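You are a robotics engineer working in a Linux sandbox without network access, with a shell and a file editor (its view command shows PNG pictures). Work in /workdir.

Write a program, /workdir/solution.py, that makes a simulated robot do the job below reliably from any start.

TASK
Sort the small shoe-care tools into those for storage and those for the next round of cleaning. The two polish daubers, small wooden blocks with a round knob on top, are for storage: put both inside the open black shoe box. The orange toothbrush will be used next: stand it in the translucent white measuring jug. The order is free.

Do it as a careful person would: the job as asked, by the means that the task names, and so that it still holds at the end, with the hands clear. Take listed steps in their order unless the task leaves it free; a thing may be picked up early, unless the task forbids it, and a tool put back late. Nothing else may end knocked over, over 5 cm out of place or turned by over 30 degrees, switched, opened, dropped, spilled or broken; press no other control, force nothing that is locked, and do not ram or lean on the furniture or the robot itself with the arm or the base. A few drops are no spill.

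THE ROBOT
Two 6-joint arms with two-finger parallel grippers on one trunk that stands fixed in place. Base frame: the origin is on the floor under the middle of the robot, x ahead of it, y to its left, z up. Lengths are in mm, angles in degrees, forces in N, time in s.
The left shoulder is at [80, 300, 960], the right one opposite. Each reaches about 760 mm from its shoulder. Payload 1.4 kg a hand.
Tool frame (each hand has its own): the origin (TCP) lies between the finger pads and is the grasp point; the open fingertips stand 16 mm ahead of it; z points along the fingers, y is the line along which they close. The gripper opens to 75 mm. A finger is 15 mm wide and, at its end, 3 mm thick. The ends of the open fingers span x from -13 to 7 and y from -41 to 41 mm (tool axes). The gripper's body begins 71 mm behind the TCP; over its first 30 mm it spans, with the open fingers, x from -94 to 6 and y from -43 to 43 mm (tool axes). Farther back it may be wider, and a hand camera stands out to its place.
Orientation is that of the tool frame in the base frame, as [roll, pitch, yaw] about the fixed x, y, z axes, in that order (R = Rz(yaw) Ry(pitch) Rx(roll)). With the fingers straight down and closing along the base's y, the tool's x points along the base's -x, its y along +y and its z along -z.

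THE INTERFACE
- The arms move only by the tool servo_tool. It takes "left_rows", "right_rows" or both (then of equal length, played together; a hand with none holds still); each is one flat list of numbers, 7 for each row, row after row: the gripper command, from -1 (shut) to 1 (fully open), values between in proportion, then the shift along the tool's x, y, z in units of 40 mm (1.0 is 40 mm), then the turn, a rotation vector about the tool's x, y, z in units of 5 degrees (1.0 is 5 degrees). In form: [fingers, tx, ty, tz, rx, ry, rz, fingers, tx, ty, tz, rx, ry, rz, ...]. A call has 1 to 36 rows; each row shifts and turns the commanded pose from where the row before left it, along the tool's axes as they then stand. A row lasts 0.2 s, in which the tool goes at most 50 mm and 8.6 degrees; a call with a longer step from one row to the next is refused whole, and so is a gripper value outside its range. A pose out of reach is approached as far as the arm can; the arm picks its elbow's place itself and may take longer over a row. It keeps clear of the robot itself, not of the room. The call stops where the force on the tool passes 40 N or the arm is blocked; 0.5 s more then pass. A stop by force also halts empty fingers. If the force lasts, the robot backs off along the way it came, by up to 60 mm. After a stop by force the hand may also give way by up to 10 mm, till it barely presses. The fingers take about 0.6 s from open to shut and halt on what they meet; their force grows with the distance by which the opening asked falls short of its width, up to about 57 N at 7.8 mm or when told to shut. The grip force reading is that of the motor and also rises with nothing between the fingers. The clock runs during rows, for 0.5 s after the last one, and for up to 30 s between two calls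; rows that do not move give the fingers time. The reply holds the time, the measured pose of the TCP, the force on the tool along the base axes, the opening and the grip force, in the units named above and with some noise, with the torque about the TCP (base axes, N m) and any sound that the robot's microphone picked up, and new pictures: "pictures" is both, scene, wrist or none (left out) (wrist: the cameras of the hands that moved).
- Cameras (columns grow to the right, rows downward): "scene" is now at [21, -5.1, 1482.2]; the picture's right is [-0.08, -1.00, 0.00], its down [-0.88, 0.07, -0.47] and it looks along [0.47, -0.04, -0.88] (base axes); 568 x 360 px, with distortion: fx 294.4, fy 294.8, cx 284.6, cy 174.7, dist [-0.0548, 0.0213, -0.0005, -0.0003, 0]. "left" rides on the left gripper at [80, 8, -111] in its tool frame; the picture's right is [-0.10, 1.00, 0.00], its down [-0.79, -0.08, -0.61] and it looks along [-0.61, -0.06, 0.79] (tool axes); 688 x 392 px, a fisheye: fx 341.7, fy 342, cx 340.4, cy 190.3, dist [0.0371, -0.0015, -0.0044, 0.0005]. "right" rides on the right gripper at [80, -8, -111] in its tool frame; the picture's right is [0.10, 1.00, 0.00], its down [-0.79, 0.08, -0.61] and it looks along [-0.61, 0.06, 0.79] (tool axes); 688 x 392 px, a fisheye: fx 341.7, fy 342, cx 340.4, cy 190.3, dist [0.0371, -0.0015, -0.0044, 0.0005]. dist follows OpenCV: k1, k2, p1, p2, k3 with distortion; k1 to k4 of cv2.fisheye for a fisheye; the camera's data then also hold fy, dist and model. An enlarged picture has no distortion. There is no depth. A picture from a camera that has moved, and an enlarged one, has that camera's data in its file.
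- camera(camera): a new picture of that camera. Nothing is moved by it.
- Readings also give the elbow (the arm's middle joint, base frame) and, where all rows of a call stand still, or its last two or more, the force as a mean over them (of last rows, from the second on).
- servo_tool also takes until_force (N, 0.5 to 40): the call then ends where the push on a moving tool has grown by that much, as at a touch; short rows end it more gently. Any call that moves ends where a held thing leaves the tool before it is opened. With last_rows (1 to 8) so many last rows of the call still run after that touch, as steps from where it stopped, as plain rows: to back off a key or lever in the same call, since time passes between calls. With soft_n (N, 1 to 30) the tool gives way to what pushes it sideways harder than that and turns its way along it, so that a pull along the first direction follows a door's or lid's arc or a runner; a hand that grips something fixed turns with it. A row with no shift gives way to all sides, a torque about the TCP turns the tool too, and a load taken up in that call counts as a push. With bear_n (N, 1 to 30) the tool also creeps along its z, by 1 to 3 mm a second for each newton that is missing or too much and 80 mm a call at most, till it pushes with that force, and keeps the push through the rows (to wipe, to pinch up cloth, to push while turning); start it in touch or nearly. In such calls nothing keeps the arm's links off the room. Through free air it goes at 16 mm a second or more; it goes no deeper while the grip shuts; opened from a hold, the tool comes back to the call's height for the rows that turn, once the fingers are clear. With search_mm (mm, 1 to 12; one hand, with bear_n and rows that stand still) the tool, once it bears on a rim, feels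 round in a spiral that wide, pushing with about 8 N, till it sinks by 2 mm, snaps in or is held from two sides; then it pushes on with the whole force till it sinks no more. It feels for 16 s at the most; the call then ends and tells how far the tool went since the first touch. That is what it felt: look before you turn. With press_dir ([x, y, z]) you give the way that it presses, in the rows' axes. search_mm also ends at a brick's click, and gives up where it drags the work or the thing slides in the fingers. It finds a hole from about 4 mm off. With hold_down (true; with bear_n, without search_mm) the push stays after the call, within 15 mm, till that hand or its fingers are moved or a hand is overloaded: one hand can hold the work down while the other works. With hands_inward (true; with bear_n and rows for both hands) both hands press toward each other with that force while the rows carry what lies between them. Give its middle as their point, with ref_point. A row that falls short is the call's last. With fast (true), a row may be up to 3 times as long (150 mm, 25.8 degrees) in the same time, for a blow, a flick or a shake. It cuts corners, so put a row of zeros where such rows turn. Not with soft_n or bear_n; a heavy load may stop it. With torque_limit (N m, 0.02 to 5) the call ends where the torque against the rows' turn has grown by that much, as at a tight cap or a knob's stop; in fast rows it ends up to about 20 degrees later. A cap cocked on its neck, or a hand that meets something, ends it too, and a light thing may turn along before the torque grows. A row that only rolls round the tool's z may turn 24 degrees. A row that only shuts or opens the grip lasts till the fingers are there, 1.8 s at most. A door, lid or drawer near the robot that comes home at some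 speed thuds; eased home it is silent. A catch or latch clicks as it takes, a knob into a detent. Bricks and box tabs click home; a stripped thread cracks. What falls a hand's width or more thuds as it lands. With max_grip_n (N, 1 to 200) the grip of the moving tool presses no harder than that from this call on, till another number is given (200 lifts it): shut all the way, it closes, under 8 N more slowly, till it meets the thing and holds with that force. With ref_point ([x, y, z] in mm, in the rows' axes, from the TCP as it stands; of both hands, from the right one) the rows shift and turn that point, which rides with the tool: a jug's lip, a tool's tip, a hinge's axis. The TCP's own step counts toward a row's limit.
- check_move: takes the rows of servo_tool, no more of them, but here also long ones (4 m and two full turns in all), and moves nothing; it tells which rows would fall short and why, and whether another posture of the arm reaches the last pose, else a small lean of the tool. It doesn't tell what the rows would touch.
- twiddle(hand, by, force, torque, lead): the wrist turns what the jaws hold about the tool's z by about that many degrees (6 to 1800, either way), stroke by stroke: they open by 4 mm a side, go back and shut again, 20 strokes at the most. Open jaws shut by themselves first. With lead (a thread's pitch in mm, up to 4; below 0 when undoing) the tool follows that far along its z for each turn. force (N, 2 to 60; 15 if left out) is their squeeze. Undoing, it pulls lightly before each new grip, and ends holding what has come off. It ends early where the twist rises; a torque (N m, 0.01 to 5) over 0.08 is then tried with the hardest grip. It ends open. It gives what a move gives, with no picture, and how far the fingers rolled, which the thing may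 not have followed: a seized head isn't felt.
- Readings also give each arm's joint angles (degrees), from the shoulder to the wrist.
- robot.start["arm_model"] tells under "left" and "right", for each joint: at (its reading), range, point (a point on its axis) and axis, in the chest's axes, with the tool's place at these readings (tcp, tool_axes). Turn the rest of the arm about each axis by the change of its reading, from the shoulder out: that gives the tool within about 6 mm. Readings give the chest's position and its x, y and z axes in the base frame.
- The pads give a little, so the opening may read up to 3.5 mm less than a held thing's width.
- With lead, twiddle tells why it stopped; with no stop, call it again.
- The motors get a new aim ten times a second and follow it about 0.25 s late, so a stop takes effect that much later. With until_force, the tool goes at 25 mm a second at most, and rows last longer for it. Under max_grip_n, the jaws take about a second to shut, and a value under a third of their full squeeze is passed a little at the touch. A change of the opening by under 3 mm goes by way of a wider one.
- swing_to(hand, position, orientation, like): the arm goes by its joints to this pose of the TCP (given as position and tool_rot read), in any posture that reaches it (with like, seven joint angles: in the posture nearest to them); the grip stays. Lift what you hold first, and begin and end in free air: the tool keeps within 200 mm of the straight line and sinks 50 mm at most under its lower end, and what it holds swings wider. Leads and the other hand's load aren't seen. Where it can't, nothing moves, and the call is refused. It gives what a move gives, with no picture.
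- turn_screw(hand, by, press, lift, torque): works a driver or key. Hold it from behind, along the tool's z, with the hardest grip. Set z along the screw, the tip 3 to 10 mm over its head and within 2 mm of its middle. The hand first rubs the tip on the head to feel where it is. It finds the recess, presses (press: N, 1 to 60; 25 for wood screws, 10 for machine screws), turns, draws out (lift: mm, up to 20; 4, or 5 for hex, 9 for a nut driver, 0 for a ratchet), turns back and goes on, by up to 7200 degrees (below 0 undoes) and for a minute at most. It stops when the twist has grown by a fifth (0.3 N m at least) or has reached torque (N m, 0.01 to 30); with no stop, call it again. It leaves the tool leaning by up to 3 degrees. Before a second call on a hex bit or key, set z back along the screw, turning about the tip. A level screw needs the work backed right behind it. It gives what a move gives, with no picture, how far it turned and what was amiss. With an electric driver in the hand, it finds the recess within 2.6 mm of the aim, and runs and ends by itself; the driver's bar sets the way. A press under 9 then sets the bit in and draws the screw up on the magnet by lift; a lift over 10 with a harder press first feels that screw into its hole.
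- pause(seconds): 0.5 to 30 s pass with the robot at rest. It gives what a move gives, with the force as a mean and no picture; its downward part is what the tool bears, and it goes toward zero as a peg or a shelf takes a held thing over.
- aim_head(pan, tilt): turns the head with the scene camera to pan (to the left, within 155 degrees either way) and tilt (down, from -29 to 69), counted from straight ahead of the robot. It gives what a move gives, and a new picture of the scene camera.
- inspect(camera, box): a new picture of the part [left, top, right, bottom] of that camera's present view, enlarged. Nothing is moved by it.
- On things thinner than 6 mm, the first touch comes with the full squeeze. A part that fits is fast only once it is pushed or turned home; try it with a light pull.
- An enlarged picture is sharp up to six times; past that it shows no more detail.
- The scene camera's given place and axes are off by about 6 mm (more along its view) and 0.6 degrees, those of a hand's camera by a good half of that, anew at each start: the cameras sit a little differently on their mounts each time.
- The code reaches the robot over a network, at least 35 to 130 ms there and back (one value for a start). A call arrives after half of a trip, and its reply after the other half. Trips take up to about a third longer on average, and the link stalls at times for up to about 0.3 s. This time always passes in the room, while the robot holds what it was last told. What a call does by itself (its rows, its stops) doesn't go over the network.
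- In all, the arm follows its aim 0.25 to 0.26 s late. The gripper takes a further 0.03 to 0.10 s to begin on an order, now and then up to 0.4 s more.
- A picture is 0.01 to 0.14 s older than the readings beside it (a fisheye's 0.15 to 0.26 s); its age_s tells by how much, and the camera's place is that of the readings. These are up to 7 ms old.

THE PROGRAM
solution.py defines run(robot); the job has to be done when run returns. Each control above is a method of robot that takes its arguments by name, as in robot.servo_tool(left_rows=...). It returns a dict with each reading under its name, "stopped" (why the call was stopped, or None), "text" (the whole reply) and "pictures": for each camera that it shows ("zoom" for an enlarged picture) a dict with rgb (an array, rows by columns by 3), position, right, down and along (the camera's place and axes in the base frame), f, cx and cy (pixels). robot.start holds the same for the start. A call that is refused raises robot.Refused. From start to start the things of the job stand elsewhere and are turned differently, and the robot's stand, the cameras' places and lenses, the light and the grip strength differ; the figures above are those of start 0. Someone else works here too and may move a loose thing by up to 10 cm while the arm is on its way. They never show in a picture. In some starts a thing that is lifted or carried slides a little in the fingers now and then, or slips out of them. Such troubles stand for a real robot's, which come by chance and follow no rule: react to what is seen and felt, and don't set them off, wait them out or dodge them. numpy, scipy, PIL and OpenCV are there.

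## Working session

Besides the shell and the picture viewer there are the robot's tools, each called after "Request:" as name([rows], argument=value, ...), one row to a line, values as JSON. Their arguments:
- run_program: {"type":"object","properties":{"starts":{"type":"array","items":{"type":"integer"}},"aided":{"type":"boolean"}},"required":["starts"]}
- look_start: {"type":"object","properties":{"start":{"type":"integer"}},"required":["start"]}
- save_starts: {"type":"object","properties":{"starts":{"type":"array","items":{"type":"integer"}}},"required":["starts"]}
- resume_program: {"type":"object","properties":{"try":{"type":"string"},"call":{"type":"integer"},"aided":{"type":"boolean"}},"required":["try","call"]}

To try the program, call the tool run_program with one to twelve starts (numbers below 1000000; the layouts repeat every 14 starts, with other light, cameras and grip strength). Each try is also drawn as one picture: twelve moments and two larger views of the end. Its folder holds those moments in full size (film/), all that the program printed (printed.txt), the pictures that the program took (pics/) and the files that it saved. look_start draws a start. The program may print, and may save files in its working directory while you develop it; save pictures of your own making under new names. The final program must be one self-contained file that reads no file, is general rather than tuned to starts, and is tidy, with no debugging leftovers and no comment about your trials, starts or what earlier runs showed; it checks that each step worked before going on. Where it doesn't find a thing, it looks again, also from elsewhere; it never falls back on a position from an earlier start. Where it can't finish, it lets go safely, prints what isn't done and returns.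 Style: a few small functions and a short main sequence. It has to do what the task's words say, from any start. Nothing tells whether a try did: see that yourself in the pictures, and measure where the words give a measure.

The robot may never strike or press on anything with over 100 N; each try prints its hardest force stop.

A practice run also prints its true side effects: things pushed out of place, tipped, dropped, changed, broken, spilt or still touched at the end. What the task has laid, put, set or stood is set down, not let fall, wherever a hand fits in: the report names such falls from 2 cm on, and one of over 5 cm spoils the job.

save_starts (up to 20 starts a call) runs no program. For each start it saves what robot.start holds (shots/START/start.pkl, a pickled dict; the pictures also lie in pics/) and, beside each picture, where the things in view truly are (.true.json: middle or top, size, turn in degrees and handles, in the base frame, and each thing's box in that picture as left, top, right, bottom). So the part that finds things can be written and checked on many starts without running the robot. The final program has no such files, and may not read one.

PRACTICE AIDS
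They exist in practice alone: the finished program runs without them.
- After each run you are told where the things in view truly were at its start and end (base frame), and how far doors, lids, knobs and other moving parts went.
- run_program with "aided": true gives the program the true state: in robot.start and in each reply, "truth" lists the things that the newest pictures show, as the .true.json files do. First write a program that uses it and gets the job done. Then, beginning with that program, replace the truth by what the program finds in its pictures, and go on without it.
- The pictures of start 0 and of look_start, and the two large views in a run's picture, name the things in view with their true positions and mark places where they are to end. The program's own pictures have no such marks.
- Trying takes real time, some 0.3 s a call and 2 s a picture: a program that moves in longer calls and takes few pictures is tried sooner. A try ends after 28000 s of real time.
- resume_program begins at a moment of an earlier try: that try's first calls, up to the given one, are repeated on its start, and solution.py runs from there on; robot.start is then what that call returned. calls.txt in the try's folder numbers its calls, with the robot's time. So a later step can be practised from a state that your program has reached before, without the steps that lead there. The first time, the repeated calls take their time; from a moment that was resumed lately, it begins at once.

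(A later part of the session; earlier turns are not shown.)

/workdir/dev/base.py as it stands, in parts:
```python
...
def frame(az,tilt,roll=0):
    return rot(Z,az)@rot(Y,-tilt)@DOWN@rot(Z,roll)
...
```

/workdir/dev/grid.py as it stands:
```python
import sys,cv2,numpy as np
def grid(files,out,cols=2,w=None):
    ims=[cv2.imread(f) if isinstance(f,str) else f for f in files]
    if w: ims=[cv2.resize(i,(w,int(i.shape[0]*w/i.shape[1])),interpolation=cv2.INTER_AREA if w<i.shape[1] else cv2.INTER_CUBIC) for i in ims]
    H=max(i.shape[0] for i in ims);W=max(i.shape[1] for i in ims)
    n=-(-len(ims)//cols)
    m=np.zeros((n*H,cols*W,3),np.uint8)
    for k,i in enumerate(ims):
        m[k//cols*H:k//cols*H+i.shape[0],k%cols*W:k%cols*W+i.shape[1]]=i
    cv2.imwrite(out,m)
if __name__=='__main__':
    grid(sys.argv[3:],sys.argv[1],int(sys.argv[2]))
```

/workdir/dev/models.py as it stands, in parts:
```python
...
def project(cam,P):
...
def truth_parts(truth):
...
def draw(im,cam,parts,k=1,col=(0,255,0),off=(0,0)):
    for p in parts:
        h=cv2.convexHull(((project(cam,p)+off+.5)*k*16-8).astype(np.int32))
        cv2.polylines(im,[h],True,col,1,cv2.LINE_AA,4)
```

View /workdir/dev/v.png

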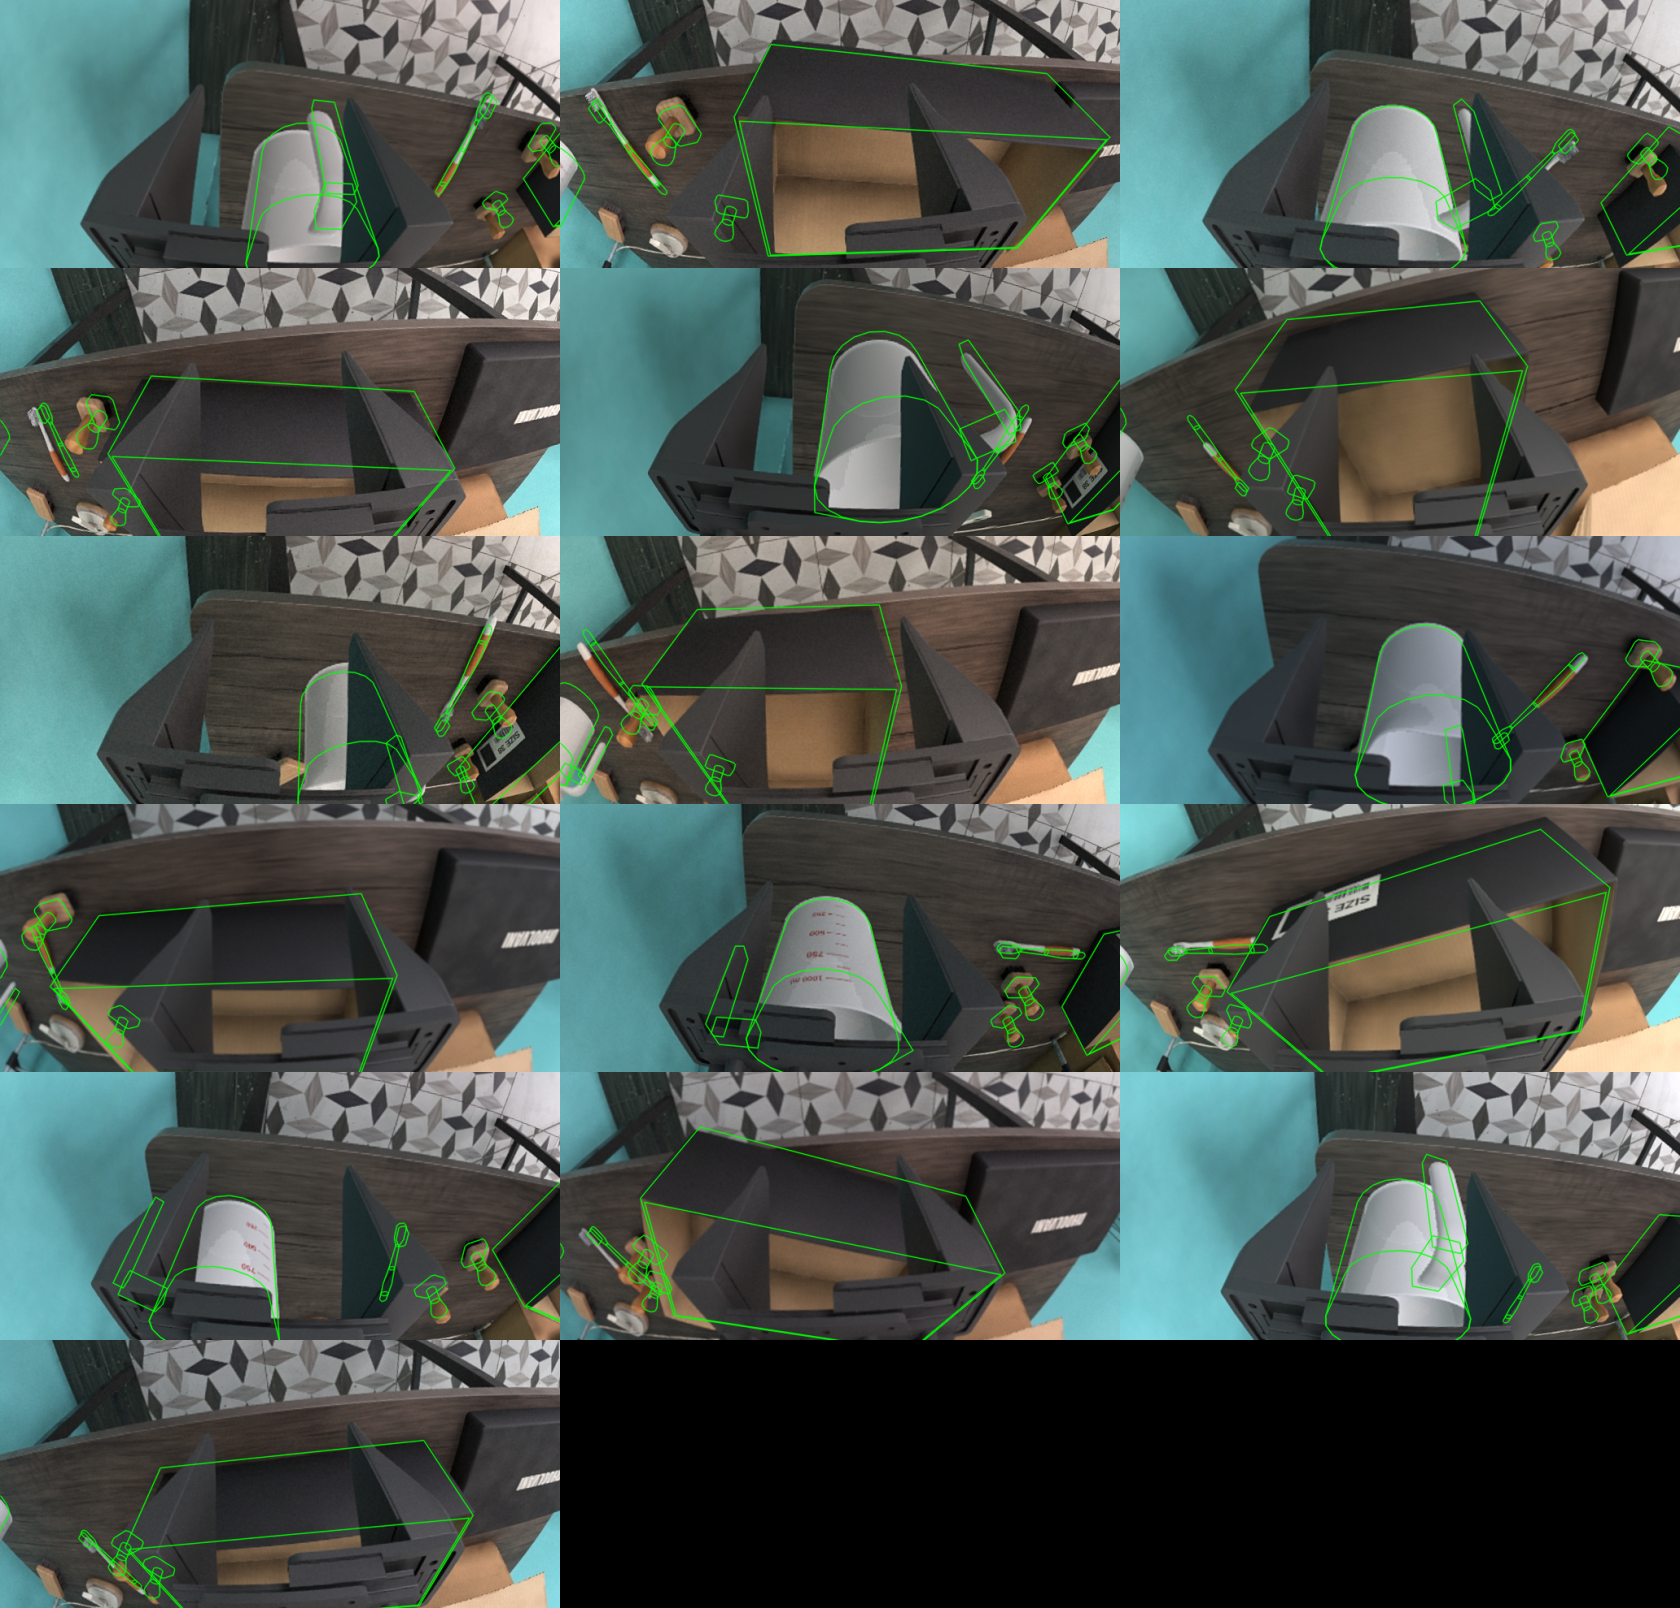

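```bash
cd /workdir; cat > dev/m.py <<'E'
import sys,json; sys.path.insert(0,'dev')
from base import *
from models import *
from grid import grid
def load(run,n):
    c={k:(np.array(v) if isinstance(v,list) else v) for k,v in json.load(open(f'runs/{run}/pics/{n}.json')).items()}
    c['rgb']=cv2.imread(f'runs/{run}/pics/{n}.png')[...,::-1]; return c
def back(c,u,v,z):
    d=c['along']+c['right']*(u-c['cx'])/c['f']+c['down']*(v-c['cy'])/c['f']
    return c['position']+d*(z-c['position'][2])/d[2]
if __name__=='__main__':
    c=load('002_start0','022_scene')
    print('wall/floor',back(c,425,317,0),back(c,401,232,0),'table corner',back(c,433,220,750),back(c,402,112,750),'rack feet',back(c,216,122,750),back(c,396,121,750))
    T=truth_parts(json.load(open('shots/0/pics/000_scene.true.json'))['things'])
    ims=[]
    for n,name,off in (('024_zoom','black polish dauber',(0,0)),('025_zoom','brown polish dauber',(0,0)),('026_zoom','toothbrush',(0,0)),('027_zoom','measuring jug',(0,0))):
        c=load('002_start0',n)
        rgb=c['rgb'].astype(float); m=(rgb[...,0]>150).astype(np.float32) if 'jug' not in name else ((rgb[...,2]>150)&(rgb[...,0]>170)).astype(np.float32)
        s=np.zeros(m.shape,np.uint8)
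        for p in T[name]: cv2.fillConvexPoly(s,cv2.convexHull((project(c,p)*16).astype(np.int32)),1,8,4)
        k=s.astype(np.float32)
        sc=cv2.matchTemplate(np.pad(m-.5,40),k,cv2.TM_CCORR); _,_,_,l=cv2.minMaxLoc(sc); off=np.array(l)-40; print(name,off,off*850/c['f'])
        im=cv2.resize(c['rgb'][...,::-1],None,fx=2,fy=2,interpolation=cv2.INTER_CUBIC); draw(im,c,T[name],2,off=off)
        ims.append(im[60:680,300:900])
    grid(ims,'dev/v.png',2)
E
python3 dev/m.py
```

```text
wall/floor [ 357.5 -657.2    0. ] [ 795.8 -652.     0. ] table corner [ 450.9 -426.   750. ] [ 923.1 -453.4  750. ] rack feet [866.5 255.9 750. ] [ 871.7 -418.2  750. ]
black polish dauber [ 2 -8] [ 0.7 -2.9]
brown polish dauber [  1 -13] [ 0.4 -4.6]
toothbrush [ 2 -5] [ 1.3 -3.2]
measuring jug [ 2 -5] [ 1.8 -4.5]
```

View /workdir/dev/v.png

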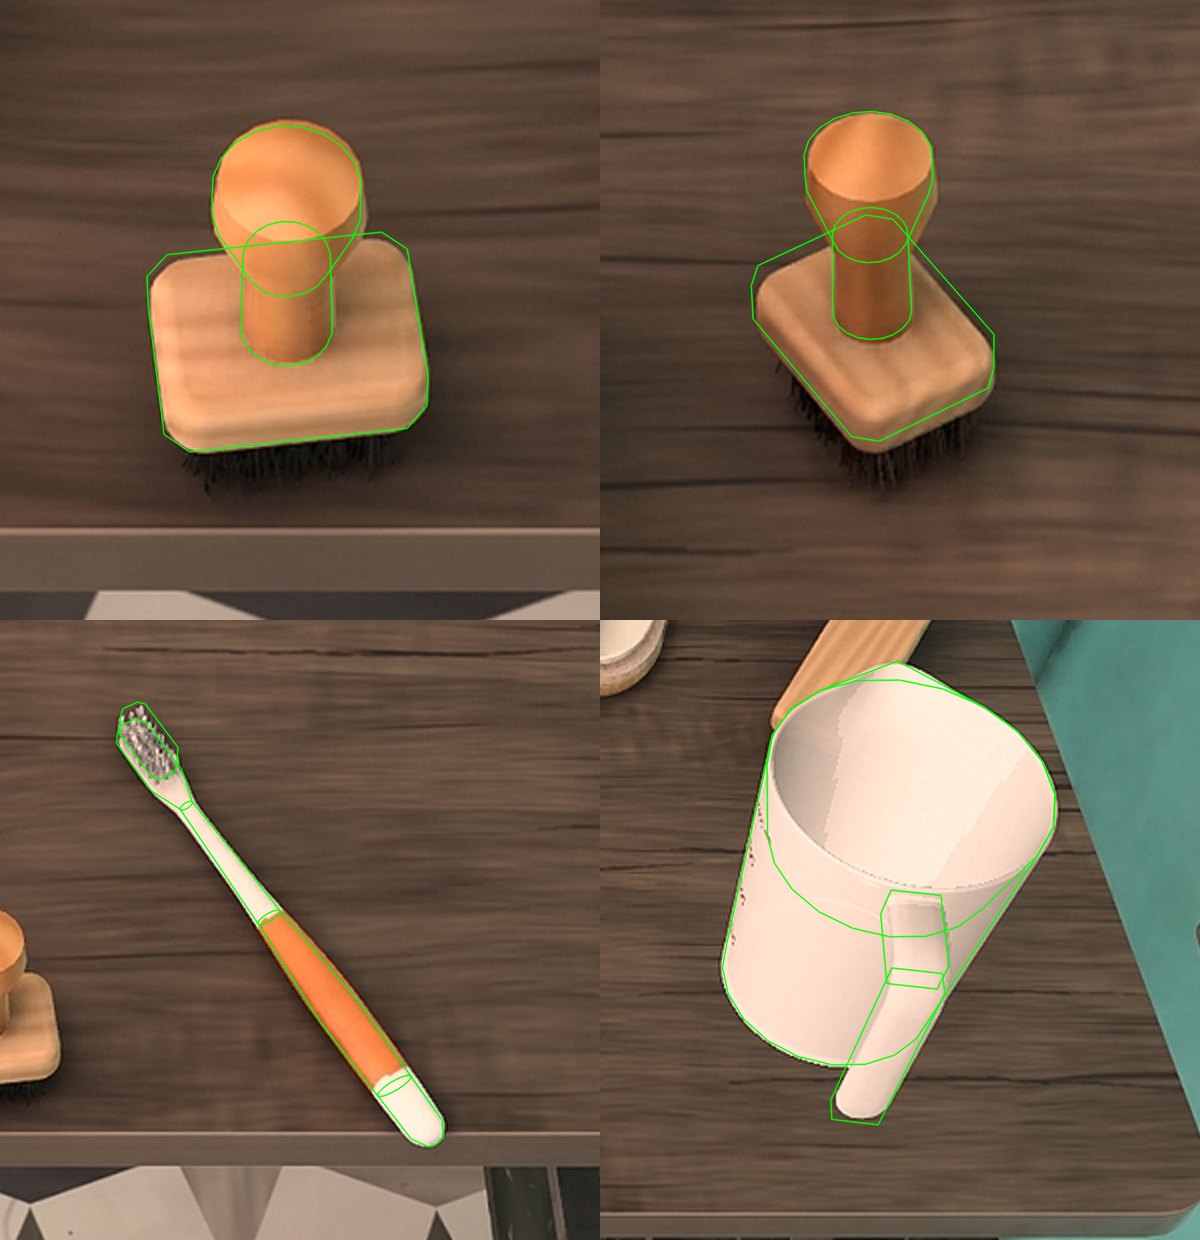

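```bash
cd /workdir; mkdir -p src; cat > src/1_geom.py <<'E'
"""Put both polish daubers in the shoe box and stand the toothbrush in the measuring jug.

The head camera finds the things by fitting their outlines, a planner picks a hand and a grip
that reach and stay clear, and the hand's own camera corrects the last centimetres.
Poses are 4x4 matrices in the base frame (mm, degrees); most functions take stacks of them.
"""
from dataclasses import dataclass, field, replace

import cv2
import numpy as np
from scipy.spatial.transform import Rotation

TABLE = 750.0
X, Y, Z = np.eye(3)
SIDES = {"left": 1, "right": -1}


# ---------------------------------------------------------------- geometry

def shift(x=0.0, y=0.0, z=0.0):
    offset = np.stack(np.broadcast_arrays(x, y, z), axis=-1)
    pose = np.tile(np.eye(4), offset.shape[:-1] + (1, 1))
    pose[..., :3, 3] = offset
    return pose


def turn(axis, degrees):
    vector = np.asarray(degrees, float)[..., None] * axis
    pose = np.tile(np.eye(4), vector.shape[:-1] + (1, 1))
    matrices = Rotation.from_rotvec(vector.reshape(-1, 3), degrees=True).as_matrix()
    pose[..., :3, :3] = matrices.reshape(vector.shape + (3,))
    return pose


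def combos(*factors):
    """All products that take one pose from each stack."""
    poses = np.eye(4)[None]
    for factor in factors:
        poses = (poses[:, None] @ factor.reshape(1, -1, 4, 4)).reshape(-1, 4, 4)
    return poses


def place(pose, points):
    return points @ np.swapaxes(pose[..., :3, :3], -1, -2) + pose[..., None, :3, 3]


def origin(pose):
    return pose[..., :3, 3]


def norm(vectors):
    return np.linalg.norm(vectors, axis=-1)


def angle_of(pose):
    cosine = (np.trace(pose[..., :3, :3], axis1=-2, axis2=-1) - 1) / 2
    return np.degrees(np.arccos(np.clip(cosine, -1, 1)))


DOWN = turn(Y, 180)


# ---------------------------------------------------------------- the arms

UPPER_ARM, FOREARM, WRIST = 264.0, (245.0, 60.0), 74.0
TCP_FROM_WRIST = (44.0, 0.0, 166.3)
JOINT_LOW = np.array([-145, -88, 2, -88, -88, -118])
JOINT_HIGH = np.array([145, 118, 175, 88, 88, 118])


def arm_foot(hand):
    return np.array([60.0, 300.0 * SIDES[hand], 960.0])


def arm_frames(hand, joints):
    """Frames at the elbow, the two wrist joints and the tool."""
    pan, shoulder, elbow, pitch, yaw, roll = np.moveaxis(joints, -1, 0)
    first = shift(*arm_foot(hand)) @ turn(Z, pan) @ shift(20) @ turn(Y, shoulder) @ shift(z=UPPER_ARM)
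    second = first @ turn(Y, elbow - 90) @ shift(FOREARM[0], 0, FOREARM[1])
    third = second @ turn(Y, pitch) @ shift(WRIST)
    return first, second, third, third @ turn(Z, yaw) @ turn(Y, 90) @ turn(Z, roll) @ shift(*TCP_FROM_WRIST)


def solve_arm(hand, tool):
    """Joint angles for a tool pose, and about how many mm of reach are to spare there."""
    wrist = origin(tool) - tool[..., :3, :3] @ TCP_FROM_WRIST - arm_foot(hand)
    pan = np.arctan2(wrist[..., 1], wrist[..., 0])
    axes = (turn(Z, -np.degrees(pan)) @ tool)[..., :3, :3]
    dip = np.arctan2(-axes[..., 2, 2], axes[..., 0, 2])
    yaw = np.arcsin(np.clip(axes[..., 1, 2], -1, 1))
    roll = np.arctan2(axes[..., 1, 0], axes[..., 1, 1])
    out = norm(wrist[..., :2]) - 20 - WRIST * np.cos(dip)
    up = wrist[..., 2] + WRIST * np.sin(dip)
    a, b, c = UPPER_ARM, np.hypot(*FOREARM), np.hypot(out, up)
    shoulder = np.arctan2(out, up) - np.arccos(np.clip((a * a + c * c - b * b) / (2 * a * c), -1, 1))
    elbow = np.arccos(np.clip((c * c - a * a - b * b) / (2 * a * b), -1, 1)) + np.arctan2(*FOREARM[::-1])
    joints = np.degrees(np.stack([pan, shoulder, elbow, dip + np.pi / 2 - shoulder - elbow, yaw, roll], -1))
    slack = np.minimum(joints - JOINT_LOW, JOINT_HIGH - joints).min(-1)
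    return joints, np.minimum(a + b - c, 2.5 * slack)


def within_reach(hand, tool, pivot, spare=12.0):
    """The tool pose, leant outward about a point by as little as brings it within reach."""
    away = (origin(tool) - arm_foot(hand)) * [1, 1, 0]
    axis = np.cross(away / norm(away)[..., None], Z)
    centre = shift(*np.moveaxis(pivot, -1, 0))
    relative = shift(*np.moveaxis(-pivot, -1, 0)) @ tool
    options = np.array([centre @ turn(axis, lean) @ relative for lean in range(0, 19, 3)])
    best = np.minimum(solve_arm(hand, options)[1], spare).argmax(0)
    return np.take_along_axis(options, best[None, ..., None, None], 0)[0]


def joint_path(hand, tools, steps):
    """Tool poses along the way that goes by the joints through the given ones."""
    joints = solve_arm(hand, np.array(tools))[0]
    legs = [np.linspace(a, b, steps, endpoint=False) for a, b in zip(joints, joints[1:])]
    return arm_frames(hand, np.concatenate(legs + [joints[-1:]]))[-1]


FINGERTIP_BALLS = np.array([(0, 1, 10, 7), (-5, 2, -4, 10)])
FINGER_BALLS = np.array([(-3, 4, -22, 10), (-22, 4, -24, 10), (-6, 10, -40, 12), (-42, 8, -40, 12),
                         (-8, 16, -57, 15), (-35, 16, -57, 15), (-60, 16, -57, 14), (-84, 16, -59, 12)])
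BODY_BALLS = np.array([(-14, 26, -82, 19), (-14, -26, -82, 19), (-74, 26, -82, 19), (-74, -26, -82, 19),
                       (-44, 0, -105, 36), (-44, 0, -140, 32), (5, 0, -123, 9), (30, 0, -123, 9),
                       (55, 0, -123, 9), (88, 6, -122, 17), (88, -6, -122, 17)])


def hand_balls(gap):
    """Balls (x, y, z, radius) that fill the hand in the tool frame; the fingertips' come first."""
    finger = np.vstack([FINGERTIP_BALLS, FINGER_BALLS]) + [0, gap / 2, 0, 0]
    return np.vstack([np.stack([finger, finger * [1, -1, 1, 1]], 1).reshape(-1, 4), BODY_BALLS])


def arm_balls(hand, tool, gap):
    """Centres (base frame) and radii of the balls that fill the hand, the wrist and the forearm."""
    balls = hand_balls(gap)
    elbow, pitch, yaw, _ = arm_frames(hand, solve_arm(hand, tool)[0])
    links = [origin(yaw), origin(yaw @ shift(z=55))]
    links += [origin(pitch) + part * (origin(elbow) - origin(pitch)) for part in (0, .25, .5, .75, 1)]
    centres = np.concatenate([place(tool, balls[:, :3]), np.stack(links, -2)], -2)
    return centres, np.concatenate([balls[:, 3], [42, 46, 50, 48, 52, 55, 55]])


E
cat > src/2_things.py <<'E'
# ---------------------------------------------------------------- the things

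@dataclass(eq=False)
class Kind:
    """A thing's shape in its own frame, whose origin lies on the table."""
    name: str
    parts: list                # (colour, corners) of convex pieces, later ones drawn over earlier
    balls: np.ndarray = None   # (x, y, z, radius) that fill it
    grips: np.ndarray = None   # tool poses that hold it
    costs: np.ndarray = None   # how much less each grip is liked, in mm of clearance
    gap: float = 0.0           # the opening to come with
    width: tuple = ()          # the openings at which it is held


@dataclass(eq=False)
class Thing:
    kind: Kind
    pose: np.ndarray


@dataclass
class Scene:
    box: Thing = None
    jug: Thing = None
    loose: list = field(default_factory=list)   # daubers and toothbrush on the table
    stored: list = field(default_factory=list)  # those that are in the box or the jug
    clutter: np.ndarray = None                  # balls over whatever else is on the table
    spots: np.ndarray = None                    # (x, y, radius) of bare places on the table


CIRCLE = np.exp(2j * np.pi * np.arange(20) / 20)


def lathe(*profile):
    """A solid turned about z, from (radius, z) pairs."""
    return np.array([(r * c.real, r * c.imag, z) for r, z in profile for c in CIRCLE])


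def rod(*profile):
    """A solid lying along x, from (x, half width, half height) triples."""
    return np.array([(x, w * c.real, 4 + h * c.imag) for x, w, h in profile for c in CIRCLE[::2]])


def slab(length, width, low, high, bevel=0.0, x=0.0):
    return np.array([(x + i * (length / 2 - a), j * (width / 2 - b), z) for i in (-1, 1) for j in (-1, 1)
                     for a, b in ((bevel, 0), (0, bevel)) for z in (low, high)])


def tilt_of(grips):
    return np.degrees(np.arccos(np.clip(-grips[:, 2, 2], -1, 1)))


BOX_INSIDE, BOX_HEIGHT, BOX_FLOOR = np.array([305.0, 185.0]), 116.0, 3.0
JUG_RADII, JUG_HEIGHT, JUG_FLOOR = (50.0, 60.0), 145.0, 4.0

BOX = Kind("shoe box", [("black", slab(311, 191, 0, BOX_HEIGHT)),
                        ("wood", slab(*BOX_INSIDE, BOX_HEIGHT, BOX_HEIGHT))])
JUG = Kind("measuring jug",
           [("white", lathe((JUG_RADII[0], 0), (JUG_RADII[1], JUG_HEIGHT))),
            ("white", np.vstack([lathe((50, 100), (JUG_RADII[1], JUG_HEIGHT)), (-72, 0, JUG_HEIGHT)])),
            ("white", slab(36, 20, 122, 138, x=74)), ("white", slab(10, 20, 32, 130, 3, x=94))],
           balls=np.array([(74, 0, 128, 16)] + [(92, 0, z, 14) for z in (40, 62, 84, 106, 126)]))

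DAUBER_PARTS = [("wood", np.vstack([slab(46, 34, 19, 26, 5), slab(41, 29, 16.5, 29.5, 4)])),
                ("wood", lathe((8, 29), (7.5, 51))),
                ("wood", lathe((7.5, 51), (13, 65), (12.7, 74), (8, 78), (2, 80)))]
DAUBER_BALLS = np.array([(9, 0, 16, 19), (-9, 0, 16, 19), (0, 0, 44, 9), (0, 0, 68, 13)])


def standing_dauber():
    grips = combos(shift(z=68), turn(Z, np.arange(0, 360, 10)), turn(Y, -np.arange(0, 73, 3)),
                   DOWN, shift(8, 0, 6))
    return Kind("dauber", DAUBER_PARTS, DAUBER_BALLS, grips, tilt_of(grips) / 15, 62.0, (9, 30))


def lying_dauber(spin, thickness):
    """A dauber on one of its sides, with the knob toward x; it is taken by the block."""
    laid = shift(-20, 0, thickness / 2) @ turn(Y, 94) @ turn(Z, spin)
    grips = combos(shift(z=20), turn(Z, [0, 180]), turn(X, [0, -12, 12, -24, 24]),
                   turn(Y, -np.arange(-24, 55, 3)), DOWN, shift(2, 0, -4))
    costs = tilt_of(grips) / 15 + 15 * np.abs(grips[:, 2, 1])
    return Kind("dauber", [(colour, place(laid, corners)) for colour, corners in DAUBER_PARTS],
                np.c_[place(laid, DAUBER_BALLS[:, :3]), DAUBER_BALLS[:, 3]], grips, costs, 75.0, (24, 60))


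def toothbrush():
    """The origin is the end of the handle. A grip on the neck leaves the fingers above the jug."""
    parts = [("white", rod((0, 3, 2), (5, 6.5, 4), (25, 7, 4))),
             ("white", rod((96, 5, 3.5), (150, 3, 2.5))),
             ("white", np.vstack([rod((150, 3, 2.5)), slab(30, 12, 1, 6, 3, x=175)])),
             ("white", slab(25, 10, 6, 15, 2, x=176)),
             ("orange", rod((25, 7, 4), (55, 7.8, 4), (96, 5, 3.5)))]
    balls = np.array([(x, 0, 5, 8) for x in (6, 30, 55, 80, 105, 130, 155, 182)])
    grips = combos(shift([140, 85], 0, 9), turn(Z, [0, 180]), turn(X, [0, -8, 8, -16, 16, -26, 26]),
                   turn(Y, -np.arange(-28, 53, 4)), DOWN, shift(z=-9))
    costs = tilt_of(grips) / 30 + 25 * np.abs(grips[:, 2, 1])
    return Kind("toothbrush", parts, balls, grips, costs, 36.0, (0.8, 20))


DAUBERS = [standing_dauber(), lying_dauber(90, 34), lying_dauber(0, 46)]
TOOTHBRUSH = toothbrush()


def balls_of(thing):
    return np.c_[place(thing.pose, thing.kind.balls[:, :3]), thing.kind.balls[:, 3]]


def inside(thing, points):
    """Points of the base frame in the thing's own frame."""
    return (points - origin(thing.pose)) @ thing.pose[:3, :3]


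def past_box_wall(box, points):
    """How far outside the box's walls the points are, seen from above (negative inside)."""
    excess = np.abs(inside(box, points)[..., :2]) - BOX_INSIDE / 2
    return norm(np.maximum(excess, 0)) + np.minimum(excess.max(-1), 0)


def past_jug_wall(jug, points):
    local = inside(jug, points)
    return norm(local[..., :2]) - np.interp(local[..., 2], (0, JUG_HEIGHT), JUG_RADII)


E
cat > src/4_plan.py <<'E'
# ---------------------------------------------------------------- planning

AMPLE, ENOUGH, LEAST = 28.0, 16.0, 2.0   # clearances
STANDOFF = 55.0                          # the hand waits this far back from a grip
LIFT = np.array([0, 0, 145.0])
CARTON_CORNER = (645.0, 320.0)           # a tall carton stands beyond and left of this
PARKED = {hand: shift(380, 300 * side, 1120) @ turn(Y, -45) @ DOWN for hand, side in SIDES.items()}


@dataclass
class Move:
    """One hand takes a thing to a goal pose, coming down along the entry vector."""
    quality: float
    hand: str
    thing: Thing
    grip: np.ndarray
    goal: np.ndarray
    entry: np.ndarray
    home: Thing = None   # the box or the jug; None for another place on the table


def room_around(scene, thing, centres):
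    """Distance of points from all that stands on the table, but for the thing itself."""
    height = centres[..., 2] - TABLE
    box = np.hypot(past_box_wall(scene.box, centres), np.maximum(height - BOX_HEIGHT, 0))
    jug = np.hypot(past_jug_wall(scene.jug, centres), np.maximum(height - JUG_HEIGHT, 0))
    carton = (CARTON_CORNER - centres[..., :2]).max(-1) + 15
    others = [other for other in scene.loose + scene.stored + [scene.jug] if other is not thing]
    balls = np.vstack([scene.clutter] + [balls_of(other) for other in others])
    flat = centres.reshape(-1, 3)
    squares = (flat ** 2).sum(1)[:, None] - 2 * flat @ balls[:, :3].T + (balls[:, :3] ** 2).sum(1)
    rest = (np.sqrt(np.maximum(squares, 0)) - balls[:, 3]).min(1).reshape(height.shape)
    return np.minimum.reduce([box - 2, jug - 2, carton, rest])


def ease(scene, thing, hand, tools, grip=None):
    """The least clearance or spare reach at each tool pose; with a grip, the thing is in the hand."""
    gap = thing.kind.gap if grip is None else np.mean(thing.kind.width)
    centres, radii = arm_balls(hand, tools, gap)
    above_table = (centres[..., 2] - TABLE - radii)[..., 8:]
    room = np.minimum((room_around(scene, thing, centres) - radii).min(-1), above_table.min(-1) + 4)
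    if grip is not None:
        load = place(tools @ np.linalg.inv(grip), thing.kind.balls[:, :3])
        room = np.minimum(room, (room_around(scene, thing, load) - thing.kind.balls[:, 3]).min(-1) + 16)
    return np.minimum(room, solve_arm(hand, tools)[1] + 12)


def way_up(hand, tools, pivot, entry, parts=(.15, .4, .7, 1)):
    """Tool poses that rise along the entry vector, leaning outward where the reach asks for it."""
    steps = [part * entry + 0 * pivot for part in parts]
    return [within_reach(hand, shift(*np.moveaxis(step, -1, 0)) @ tools, pivot + step) for step in steps]


def loaded_way(hand, poses, grip, entry):
    """From where the thing rests up into free air, with the thing in the hand."""
    return [poses @ grip] + way_up(hand, poses @ grip, origin(poses), entry)


def empty_way(hand, poses, grip, entry):
    """From the grip back along the fingers and up into free air."""
    back = poses @ grip @ shift(z=-STANDOFF)
    return [poses @ grip, back] + way_up(hand, back, origin(back), entry * [0, 0, .75], (.35, .7, 1))


def rate(scene, thing, hand, poses, grips, entries=LIFT):
    """The least ease on the ways to and from each pose of the thing, held by the grip."""
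    poses, grips = np.broadcast_arrays(poses, grips)
    entries = np.broadcast_to(entries, (len(poses), 3))
    quality = np.where(solve_arm(hand, poses @ grips)[1] > 3, AMPLE, -np.inf)
    live = np.flatnonzero(quality > 0)
    if len(live):
        quality[live] = np.minimum(AMPLE, ease(scene, thing, hand, poses[live] @ grips[live]))
    for way, held in ((empty_way, False), (loaded_way, True)):
        live = np.flatnonzero(quality > LEAST)
        if len(live):
            for tools in way(hand, poses[live], grips[live], entries[live]):
                here = ease(scene, thing, hand, tools, grips[live] if held else None)
                quality[live] = np.minimum(quality[live], here)
    return quality


def places_in_box(box):
    """Poses on the box's floor with their entry vectors and costs; the middle is liked best."""
    spots = combos(shift(np.arange(-100, 101, 25)), shift(y=np.arange(-40, 41, 20), z=BOX_FLOOR))
    poses = combos(box.pose, spots, turn(Z, np.arange(0, 360, 15)))
    return poses, np.tile(LIFT, (len(poses), 1)), norm(origin(poses) - origin(box.pose)) / 40


def places_in_jug(jug):
    """Poses that lean across the jug, head up; the handle's end enters through the middle."""
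    poses = combos(jug.pose, turn(Z, np.arange(0, 360, 15)), shift(-30, 0, JUG_FLOOR + 2),
                   turn(Y, np.array([26, 19, 12]) - 90), turn(X, np.arange(0, 360, 20)), shift(z=-4))
    entries = (origin(jug.pose) - origin(poses)) * [1, 1, 0] + (JUG_HEIGHT + 25) * Z
    return poses, entries, (np.degrees(np.arcsin(poses[:, 2, 0])) - 64) / 3


def places_on_table(scene, thing):
    """Poses on bare table where all of the thing has room around it."""
    middle = thing.kind.balls[:, :3].mean(0)
    grid = combos(shift(np.arange(440, 601, 40)), shift(y=np.arange(-200, 161, 40), z=TABLE))
    poses = combos(grid, turn(Z, np.arange(0, 360, 20)), shift(-middle[0]))
    balls = place(poses, thing.kind.balls[:, :3])
    to_spots = norm(balls[..., None, :2] - scene.spots[:, :2])
    return poses[((scene.spots[:, 2] - to_spots).max(-1) > 35).all(-1)]


def ranked_grips(scene, thing, pose, usable=None):
    """(quality, hand, grip) for taking the thing at a pose, best first."""
    kind = thing.kind
    options = []
    for hand in SIDES:
        quality = rate(scene, thing, hand, pose, kind.grips) - kind.costs
        options += [(quality[i], hand, kind.grips[i]) for i in np.flatnonzero(quality > LEAST)]
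    return sorted(options, key=lambda option: -option[0])


def best_way_home(scene, thing, hand, grip):
    home = scene.jug if thing.kind is TOOTHBRUSH else scene.box
    poses, entries, costs = places_in_jug(home) if home.kind is JUG else places_in_box(home)
    quality = rate(scene, thing, hand, poses, grip, entries) - costs
    best = quality.argmax()
    return Move(quality[best], hand, thing, grip, poses[best], entries[best], home)


def plan_direct(scene, thing, options):
    """The best move that takes the thing straight home, or None."""
    best = None
    for quality, hand, grip in options:
        if best and best.quality > quality - 3:
            break
        move = best_way_home(scene, thing, hand, grip)
        move.quality = min(move.quality, quality)
        if move.quality > (best.quality if best else LEAST):
            best = move
    return best
E
cat > dev/tp.py <<'E'
import sys,json,time
src=''.join(open(f'src/{n}').read() for n in ('1_geom.py','2_things.py','4_plan.py'))
exec(src)
np.set_printoptions(precision=1,suppress=True,linewidth=170)
def from_truth(truth):
    sc=Scene(); cl=[]
    for t in truth:
        n=t['name'];x,y=t['centre'][:2]
        if 'yaw' not in t:
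            if 'scrubber handle' in n: cl+=[(x,y,785,30),(x+40,y-20,780,40),(x+90,y-45,775,35)]
            continue
        P=shift(x,y,TABLE)@turn(Z,t['yaw'])
        if 'dauber' in n: sc.loose.append(Thing(DAUBERS[0],P))
        if n=='toothbrush': sc.loose.append(Thing(TOOTHBRUSH,P@shift(-95)))
        if n=='shoe box': sc.box=Thing(BOX,P)
        if n=='measuring jug': sc.jug=Thing(JUG,P@shift(-14))
        if n=='wooden shoe brush': cl+=[(*origin(P@shift(d,0,15)),27) for d in (-50,0,50)]
    sc.clutter=np.array(cl).reshape(-1,4)
    return sc
def desc(hand,T):
    z=T[:3,2]
    return f"{hand} p{origin(T)} tilt {np.degrees(np.arccos(-z[2])):.0f} az {np.degrees(np.arctan2(z[1],z[0])):.0f} yz {np.degrees(np.arcsin(T[2,1])):.0f} q{np.round(solve_arm(hand,T)[0])}"
if __name__=='__main__':
  q=np.array([[10,20,80,30,-20,40],[-20,50,60,-30,30,-100.]]); print(solve_arm('left',arm_frames('left',q)[-1]))
  for s in range(14):
    sc=from_truth(json.load(open(f'shots/{s}/pics/000_scene.true.json'))['things'])
    for th in sorted(sc.loose,key=lambda t:(t.kind is TOOTHBRUSH,t.pose[0,3])):
        t0=time.time()
        o=ranked_grips(sc,th,th.pose); t1=time.time()
        if th.kind is TOOTHBRUSH: o=[k for k in o if k[2][0,3]>110]
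        m=plan_direct(sc,th,o[:25])
        print(s,th.kind.name,len(o),f'{o[0][0]:.0f}' if o else None,f't {t1-t0:.1f} {time.time()-t1:.1f}', (f'Q {m.quality:.0f} '+desc(m.hand,th.pose@m.grip)+' -> '+desc('',m.goal@m.grip).split(' q')[0] if 0 else f'Q {m.quality:.0f} '+desc(m.hand,th.pose@m.grip).split(' q')[0]+' -> '+desc(m.hand,m.goal@m.grip).split(' q')[0]) if m else None,flush=True)
        sc.loose.remove(th)
        if m and th.kind is not TOOTHBRUSH: sc.stored.append(Thing(th.kind,m.goal))
E
python3 dev/tp.py
```

```text
(array([[  10.,   20.,   80.,   30.,  -20.,   40.],
       [ -20.,   50.,   60.,  -30.,   30., -100.]]), array([83.8, 41.4]))
0 dauber 792 28 t 0.3 0.1 Q 27 left p[463.2   5.1 810.1] tilt 15 az -83 yz 0 -> left p[558.8 236.5 813.1] tilt 15 az 26 yz 0
0 dauber 29 21 t 0.0 0.0 Q 11 left p[687.7  21.4 808.1] tilt 63 az 13 yz 0 -> left p[598.9 167.8 811.1] tilt 63 az -69 yz 0
0 toothbrush 88 27 t 0.1 0.0 None
1 dauber 569 28 t 0.2 0.1 Q 27 left p[479.1 118.9 812. ] tilt 0 az -121 yz 0 -> left p[480.6 378.6 815. ] tilt 0 az -5 yz 0
1 dauber 116 25 t 0.0 0.1 Q 24 left p[623.8 120.  808.3] tilt 39 az 23 yz 0 -> left p[540.4 442.5 811.3] tilt 39 az 75 yz 0
1 toothbrush 145 27 t 0.1 0.1 Q 15 right p[477.  -26.4 765.5] tilt 44 az 6 yz 0 -> right p[ 560.6 -226.4  892.5] tilt 20 az 74 yz -0
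2 dauber 446 28 t 0.1 0.1 Q 27 left p[502.5  75.  810.1] tilt 15 az -104 yz 0 -> left p[559.  236.8 813.1] tilt 15 az -25 yz 0
2 dauber 28 18 t 0.0 0.2 None
2 toothbrush 98 27 t 0.1 0.2 Q 15 right p[537.3 -81.2 765.5] tilt 44 az -18 yz 0 -> right p[ 543.6 -271.1  892.5] tilt 20 az 66 yz -0
3 dauber 273 25 t 0.1 0.4 Q 13 left p[558.5 114.7 808.2] tilt 42 az 41 yz 0 -> left p[613.6 300.3 811.2] tilt 42 az 24 yz 0
3 dauber 30 21 t 0.0 0.3 Q 8 left p[663.2 121.6 808. ] tilt 48 az 25 yz 0 -> left p[515.  283.8 811. ] tilt 48 az -91 yz 0
3 toothbrush 14 19 t 0.0 0.0 None
4 dauber 590 28 t 0.2 0.1 Q 28 left p[477.5  82.7 812. ] tilt 0 az -144 yz 0 -> left p[472.4 317.  815. ] tilt 0 az 86 yz 0
4 dauber 37 19 t 0.0 0.1 Q 19 left p[633.1 169.1 809. ] tilt 27 az -28 yz 0 -> left p[477.9 395.4 812. ] tilt 27 az 86 yz 0
4 toothbrush 231 28 t 0.1 0.3 Q 25 right p[426.6  -6.9 767.2] tilt 24 az -27 yz 0 -> right p[ 460.1 -253.1  896.1] tilt 47 az 28 yz 0
5 dauber 336 26 t 0.1 0.1 Q 25 left p[529.3  18.8 809.3] tilt 24 az 14 yz 0 -> left p[512.5 233.9 812.3] tilt 24 az -1 yz 0
5 dauber 4 4 t 0.0 0.0 Q 4 left p[697.1  71.8 808.3] tilt 66 az 22 yz 0 -> left p[689.1 174.5 811.3] tilt 66 az -36 yz 0
5 toothbrush 70 27 t 0.1 0.1 None
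6 dauber 534 28 t 0.2 0.2 Q 25 left p[446.2  31.3 811.6] tilt 3 az -107 yz 0 -> left p[518.9 203.5 814.6] tilt 3 az -6 yz 0
6 dauber 15 12 t 0.0 0.0 None
6 toothbrush 37 27 t 0.1 0.0 None
7 dauber 168 26 t 0.1 0.1 Q 8 left p[623.6 -46.9 808. ] tilt 51 az -14 yz 0 -> left p[629.9 314.7 811. ] tilt 51 az 70 yz 0
7 dauber 0 None t 0.0 0.0 None
7 toothbrush 138 28 t 0.1 0.4 Q 17 right p[ 539.7 -131.8  767.8] tilt 12 az 107 yz 0 -> right p[ 580.4 -388.4  889.6] tilt 52 az -51 yz 0
8 dauber 126 25 t 0.1 0.2 None
8 dauber 61 24 t 0.0 0.1 Q 19 left p[665.1  31.3 808.1] tilt 60 az 17 yz 0 -> left p[513.9 362.2 811.1] tilt 60 az 84 yz 0
8 toothbrush 94 27 t 0.1 0.0 None
9 dauber 292 26 t 0.1 0.1 Q 25 left p[568.4  -7.7 808.6] tilt 33 az -41 yz 0 -> left p[541.  264.7 811.6] tilt 33 az -71 yz 0
9 dauber 96 25 t 0.0 0.2 Q 10 left p[645.1   7.3 808. ] tilt 48 az -18 yz 0 -> left p[554.  213.8 811. ] tilt 48 az -76 yz 0
9 toothbrush 110 27 t 0.1 0.1 Q 25 right p[517.2 -29.7 767.2] tilt 24 az 89 yz 0 -> right p[ 525.7 -300.7  896.1] tilt 47 az -38 yz 0
10 dauber 124 24 t 0.1 0.0 Q 19 left p[579.1 125.1 808. ] tilt 54 az 46 yz 0 -> left p[580.1 415.1 811. ] tilt 54 az 70 yz 0
10 dauber 4 4 t 0.0 0.0 Q 4 left p[702.5 137.8 808.1] tilt 63 az 29 yz 0 -> left p[560.3 238.3 811.1] tilt 63 az -80 yz 0
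10 toothbrush 30 23 t 0.0 0.1 None
11 dauber 281 26 t 0.1 0.2 Q 18 left p[563.6  11.4 808.3] tilt 39 az 15 yz 0 -> left p[593.1 303.6 811.3] tilt 39 az 42 yz 0
11 dauber 116 25 t 0.1 0.1 Q 13 left p[649.7 -25.  808. ] tilt 57 az 1 yz 0 -> left p[536.3 166.5 811. ] tilt 57 az -93 yz 0
11 toothbrush 63 27 t 0.0 0.2 Q 15 right p[ 578.3 -113.4  765.5] tilt 44 az 14 yz 0 -> right p[ 570.6 -362.5  892.5] tilt 20 az -78 yz -0
12 dauber 163 25 t 0.1 0.5 Q 13 left p[614.6  48.  808.3] tilt 39 az -1 yz 0 -> left p[590.6 306.  811.3] tilt 39 az 1 yz 0
12 dauber 33 21 t 0.0 0.3 Q 9 left p[686.6  73.5 808.1] tilt 63 az 18 yz 0 -> left p[592.  382.7 811.1] tilt 63 az 81 yz 0
12 toothbrush 18 24 t 0.0 0.1 Q 15 right p[660.1 -53.2 765.5] tilt 44 az 7 yz 0 -> right p[ 541.1 -307.3  892.5] tilt 20 az -74 yz -0
13 dauber 493 27 t 0.1 0.1 Q 27 left p[506.5   1.6 809.8] tilt 18 az -53 yz 0 -> left p[502.9 268.8 812.8] tilt 18 az -89 yz 0
13 dauber 106 25 t 0.0 0.2 Q 24 left p[646.1  49.4 808.2] tilt 42 az -13 yz 0 -> left p[576.1 264.4 811.2] tilt 42 az -4 yz 0
13 toothbrush 129 28 t 0.1 0.1 Q 15 right p[ 458.7 -155.   765.5] tilt 44 az 0 yz 0 -> right p[ 474.  -409.6  892.5] tilt 20 az -84 yz -0
```

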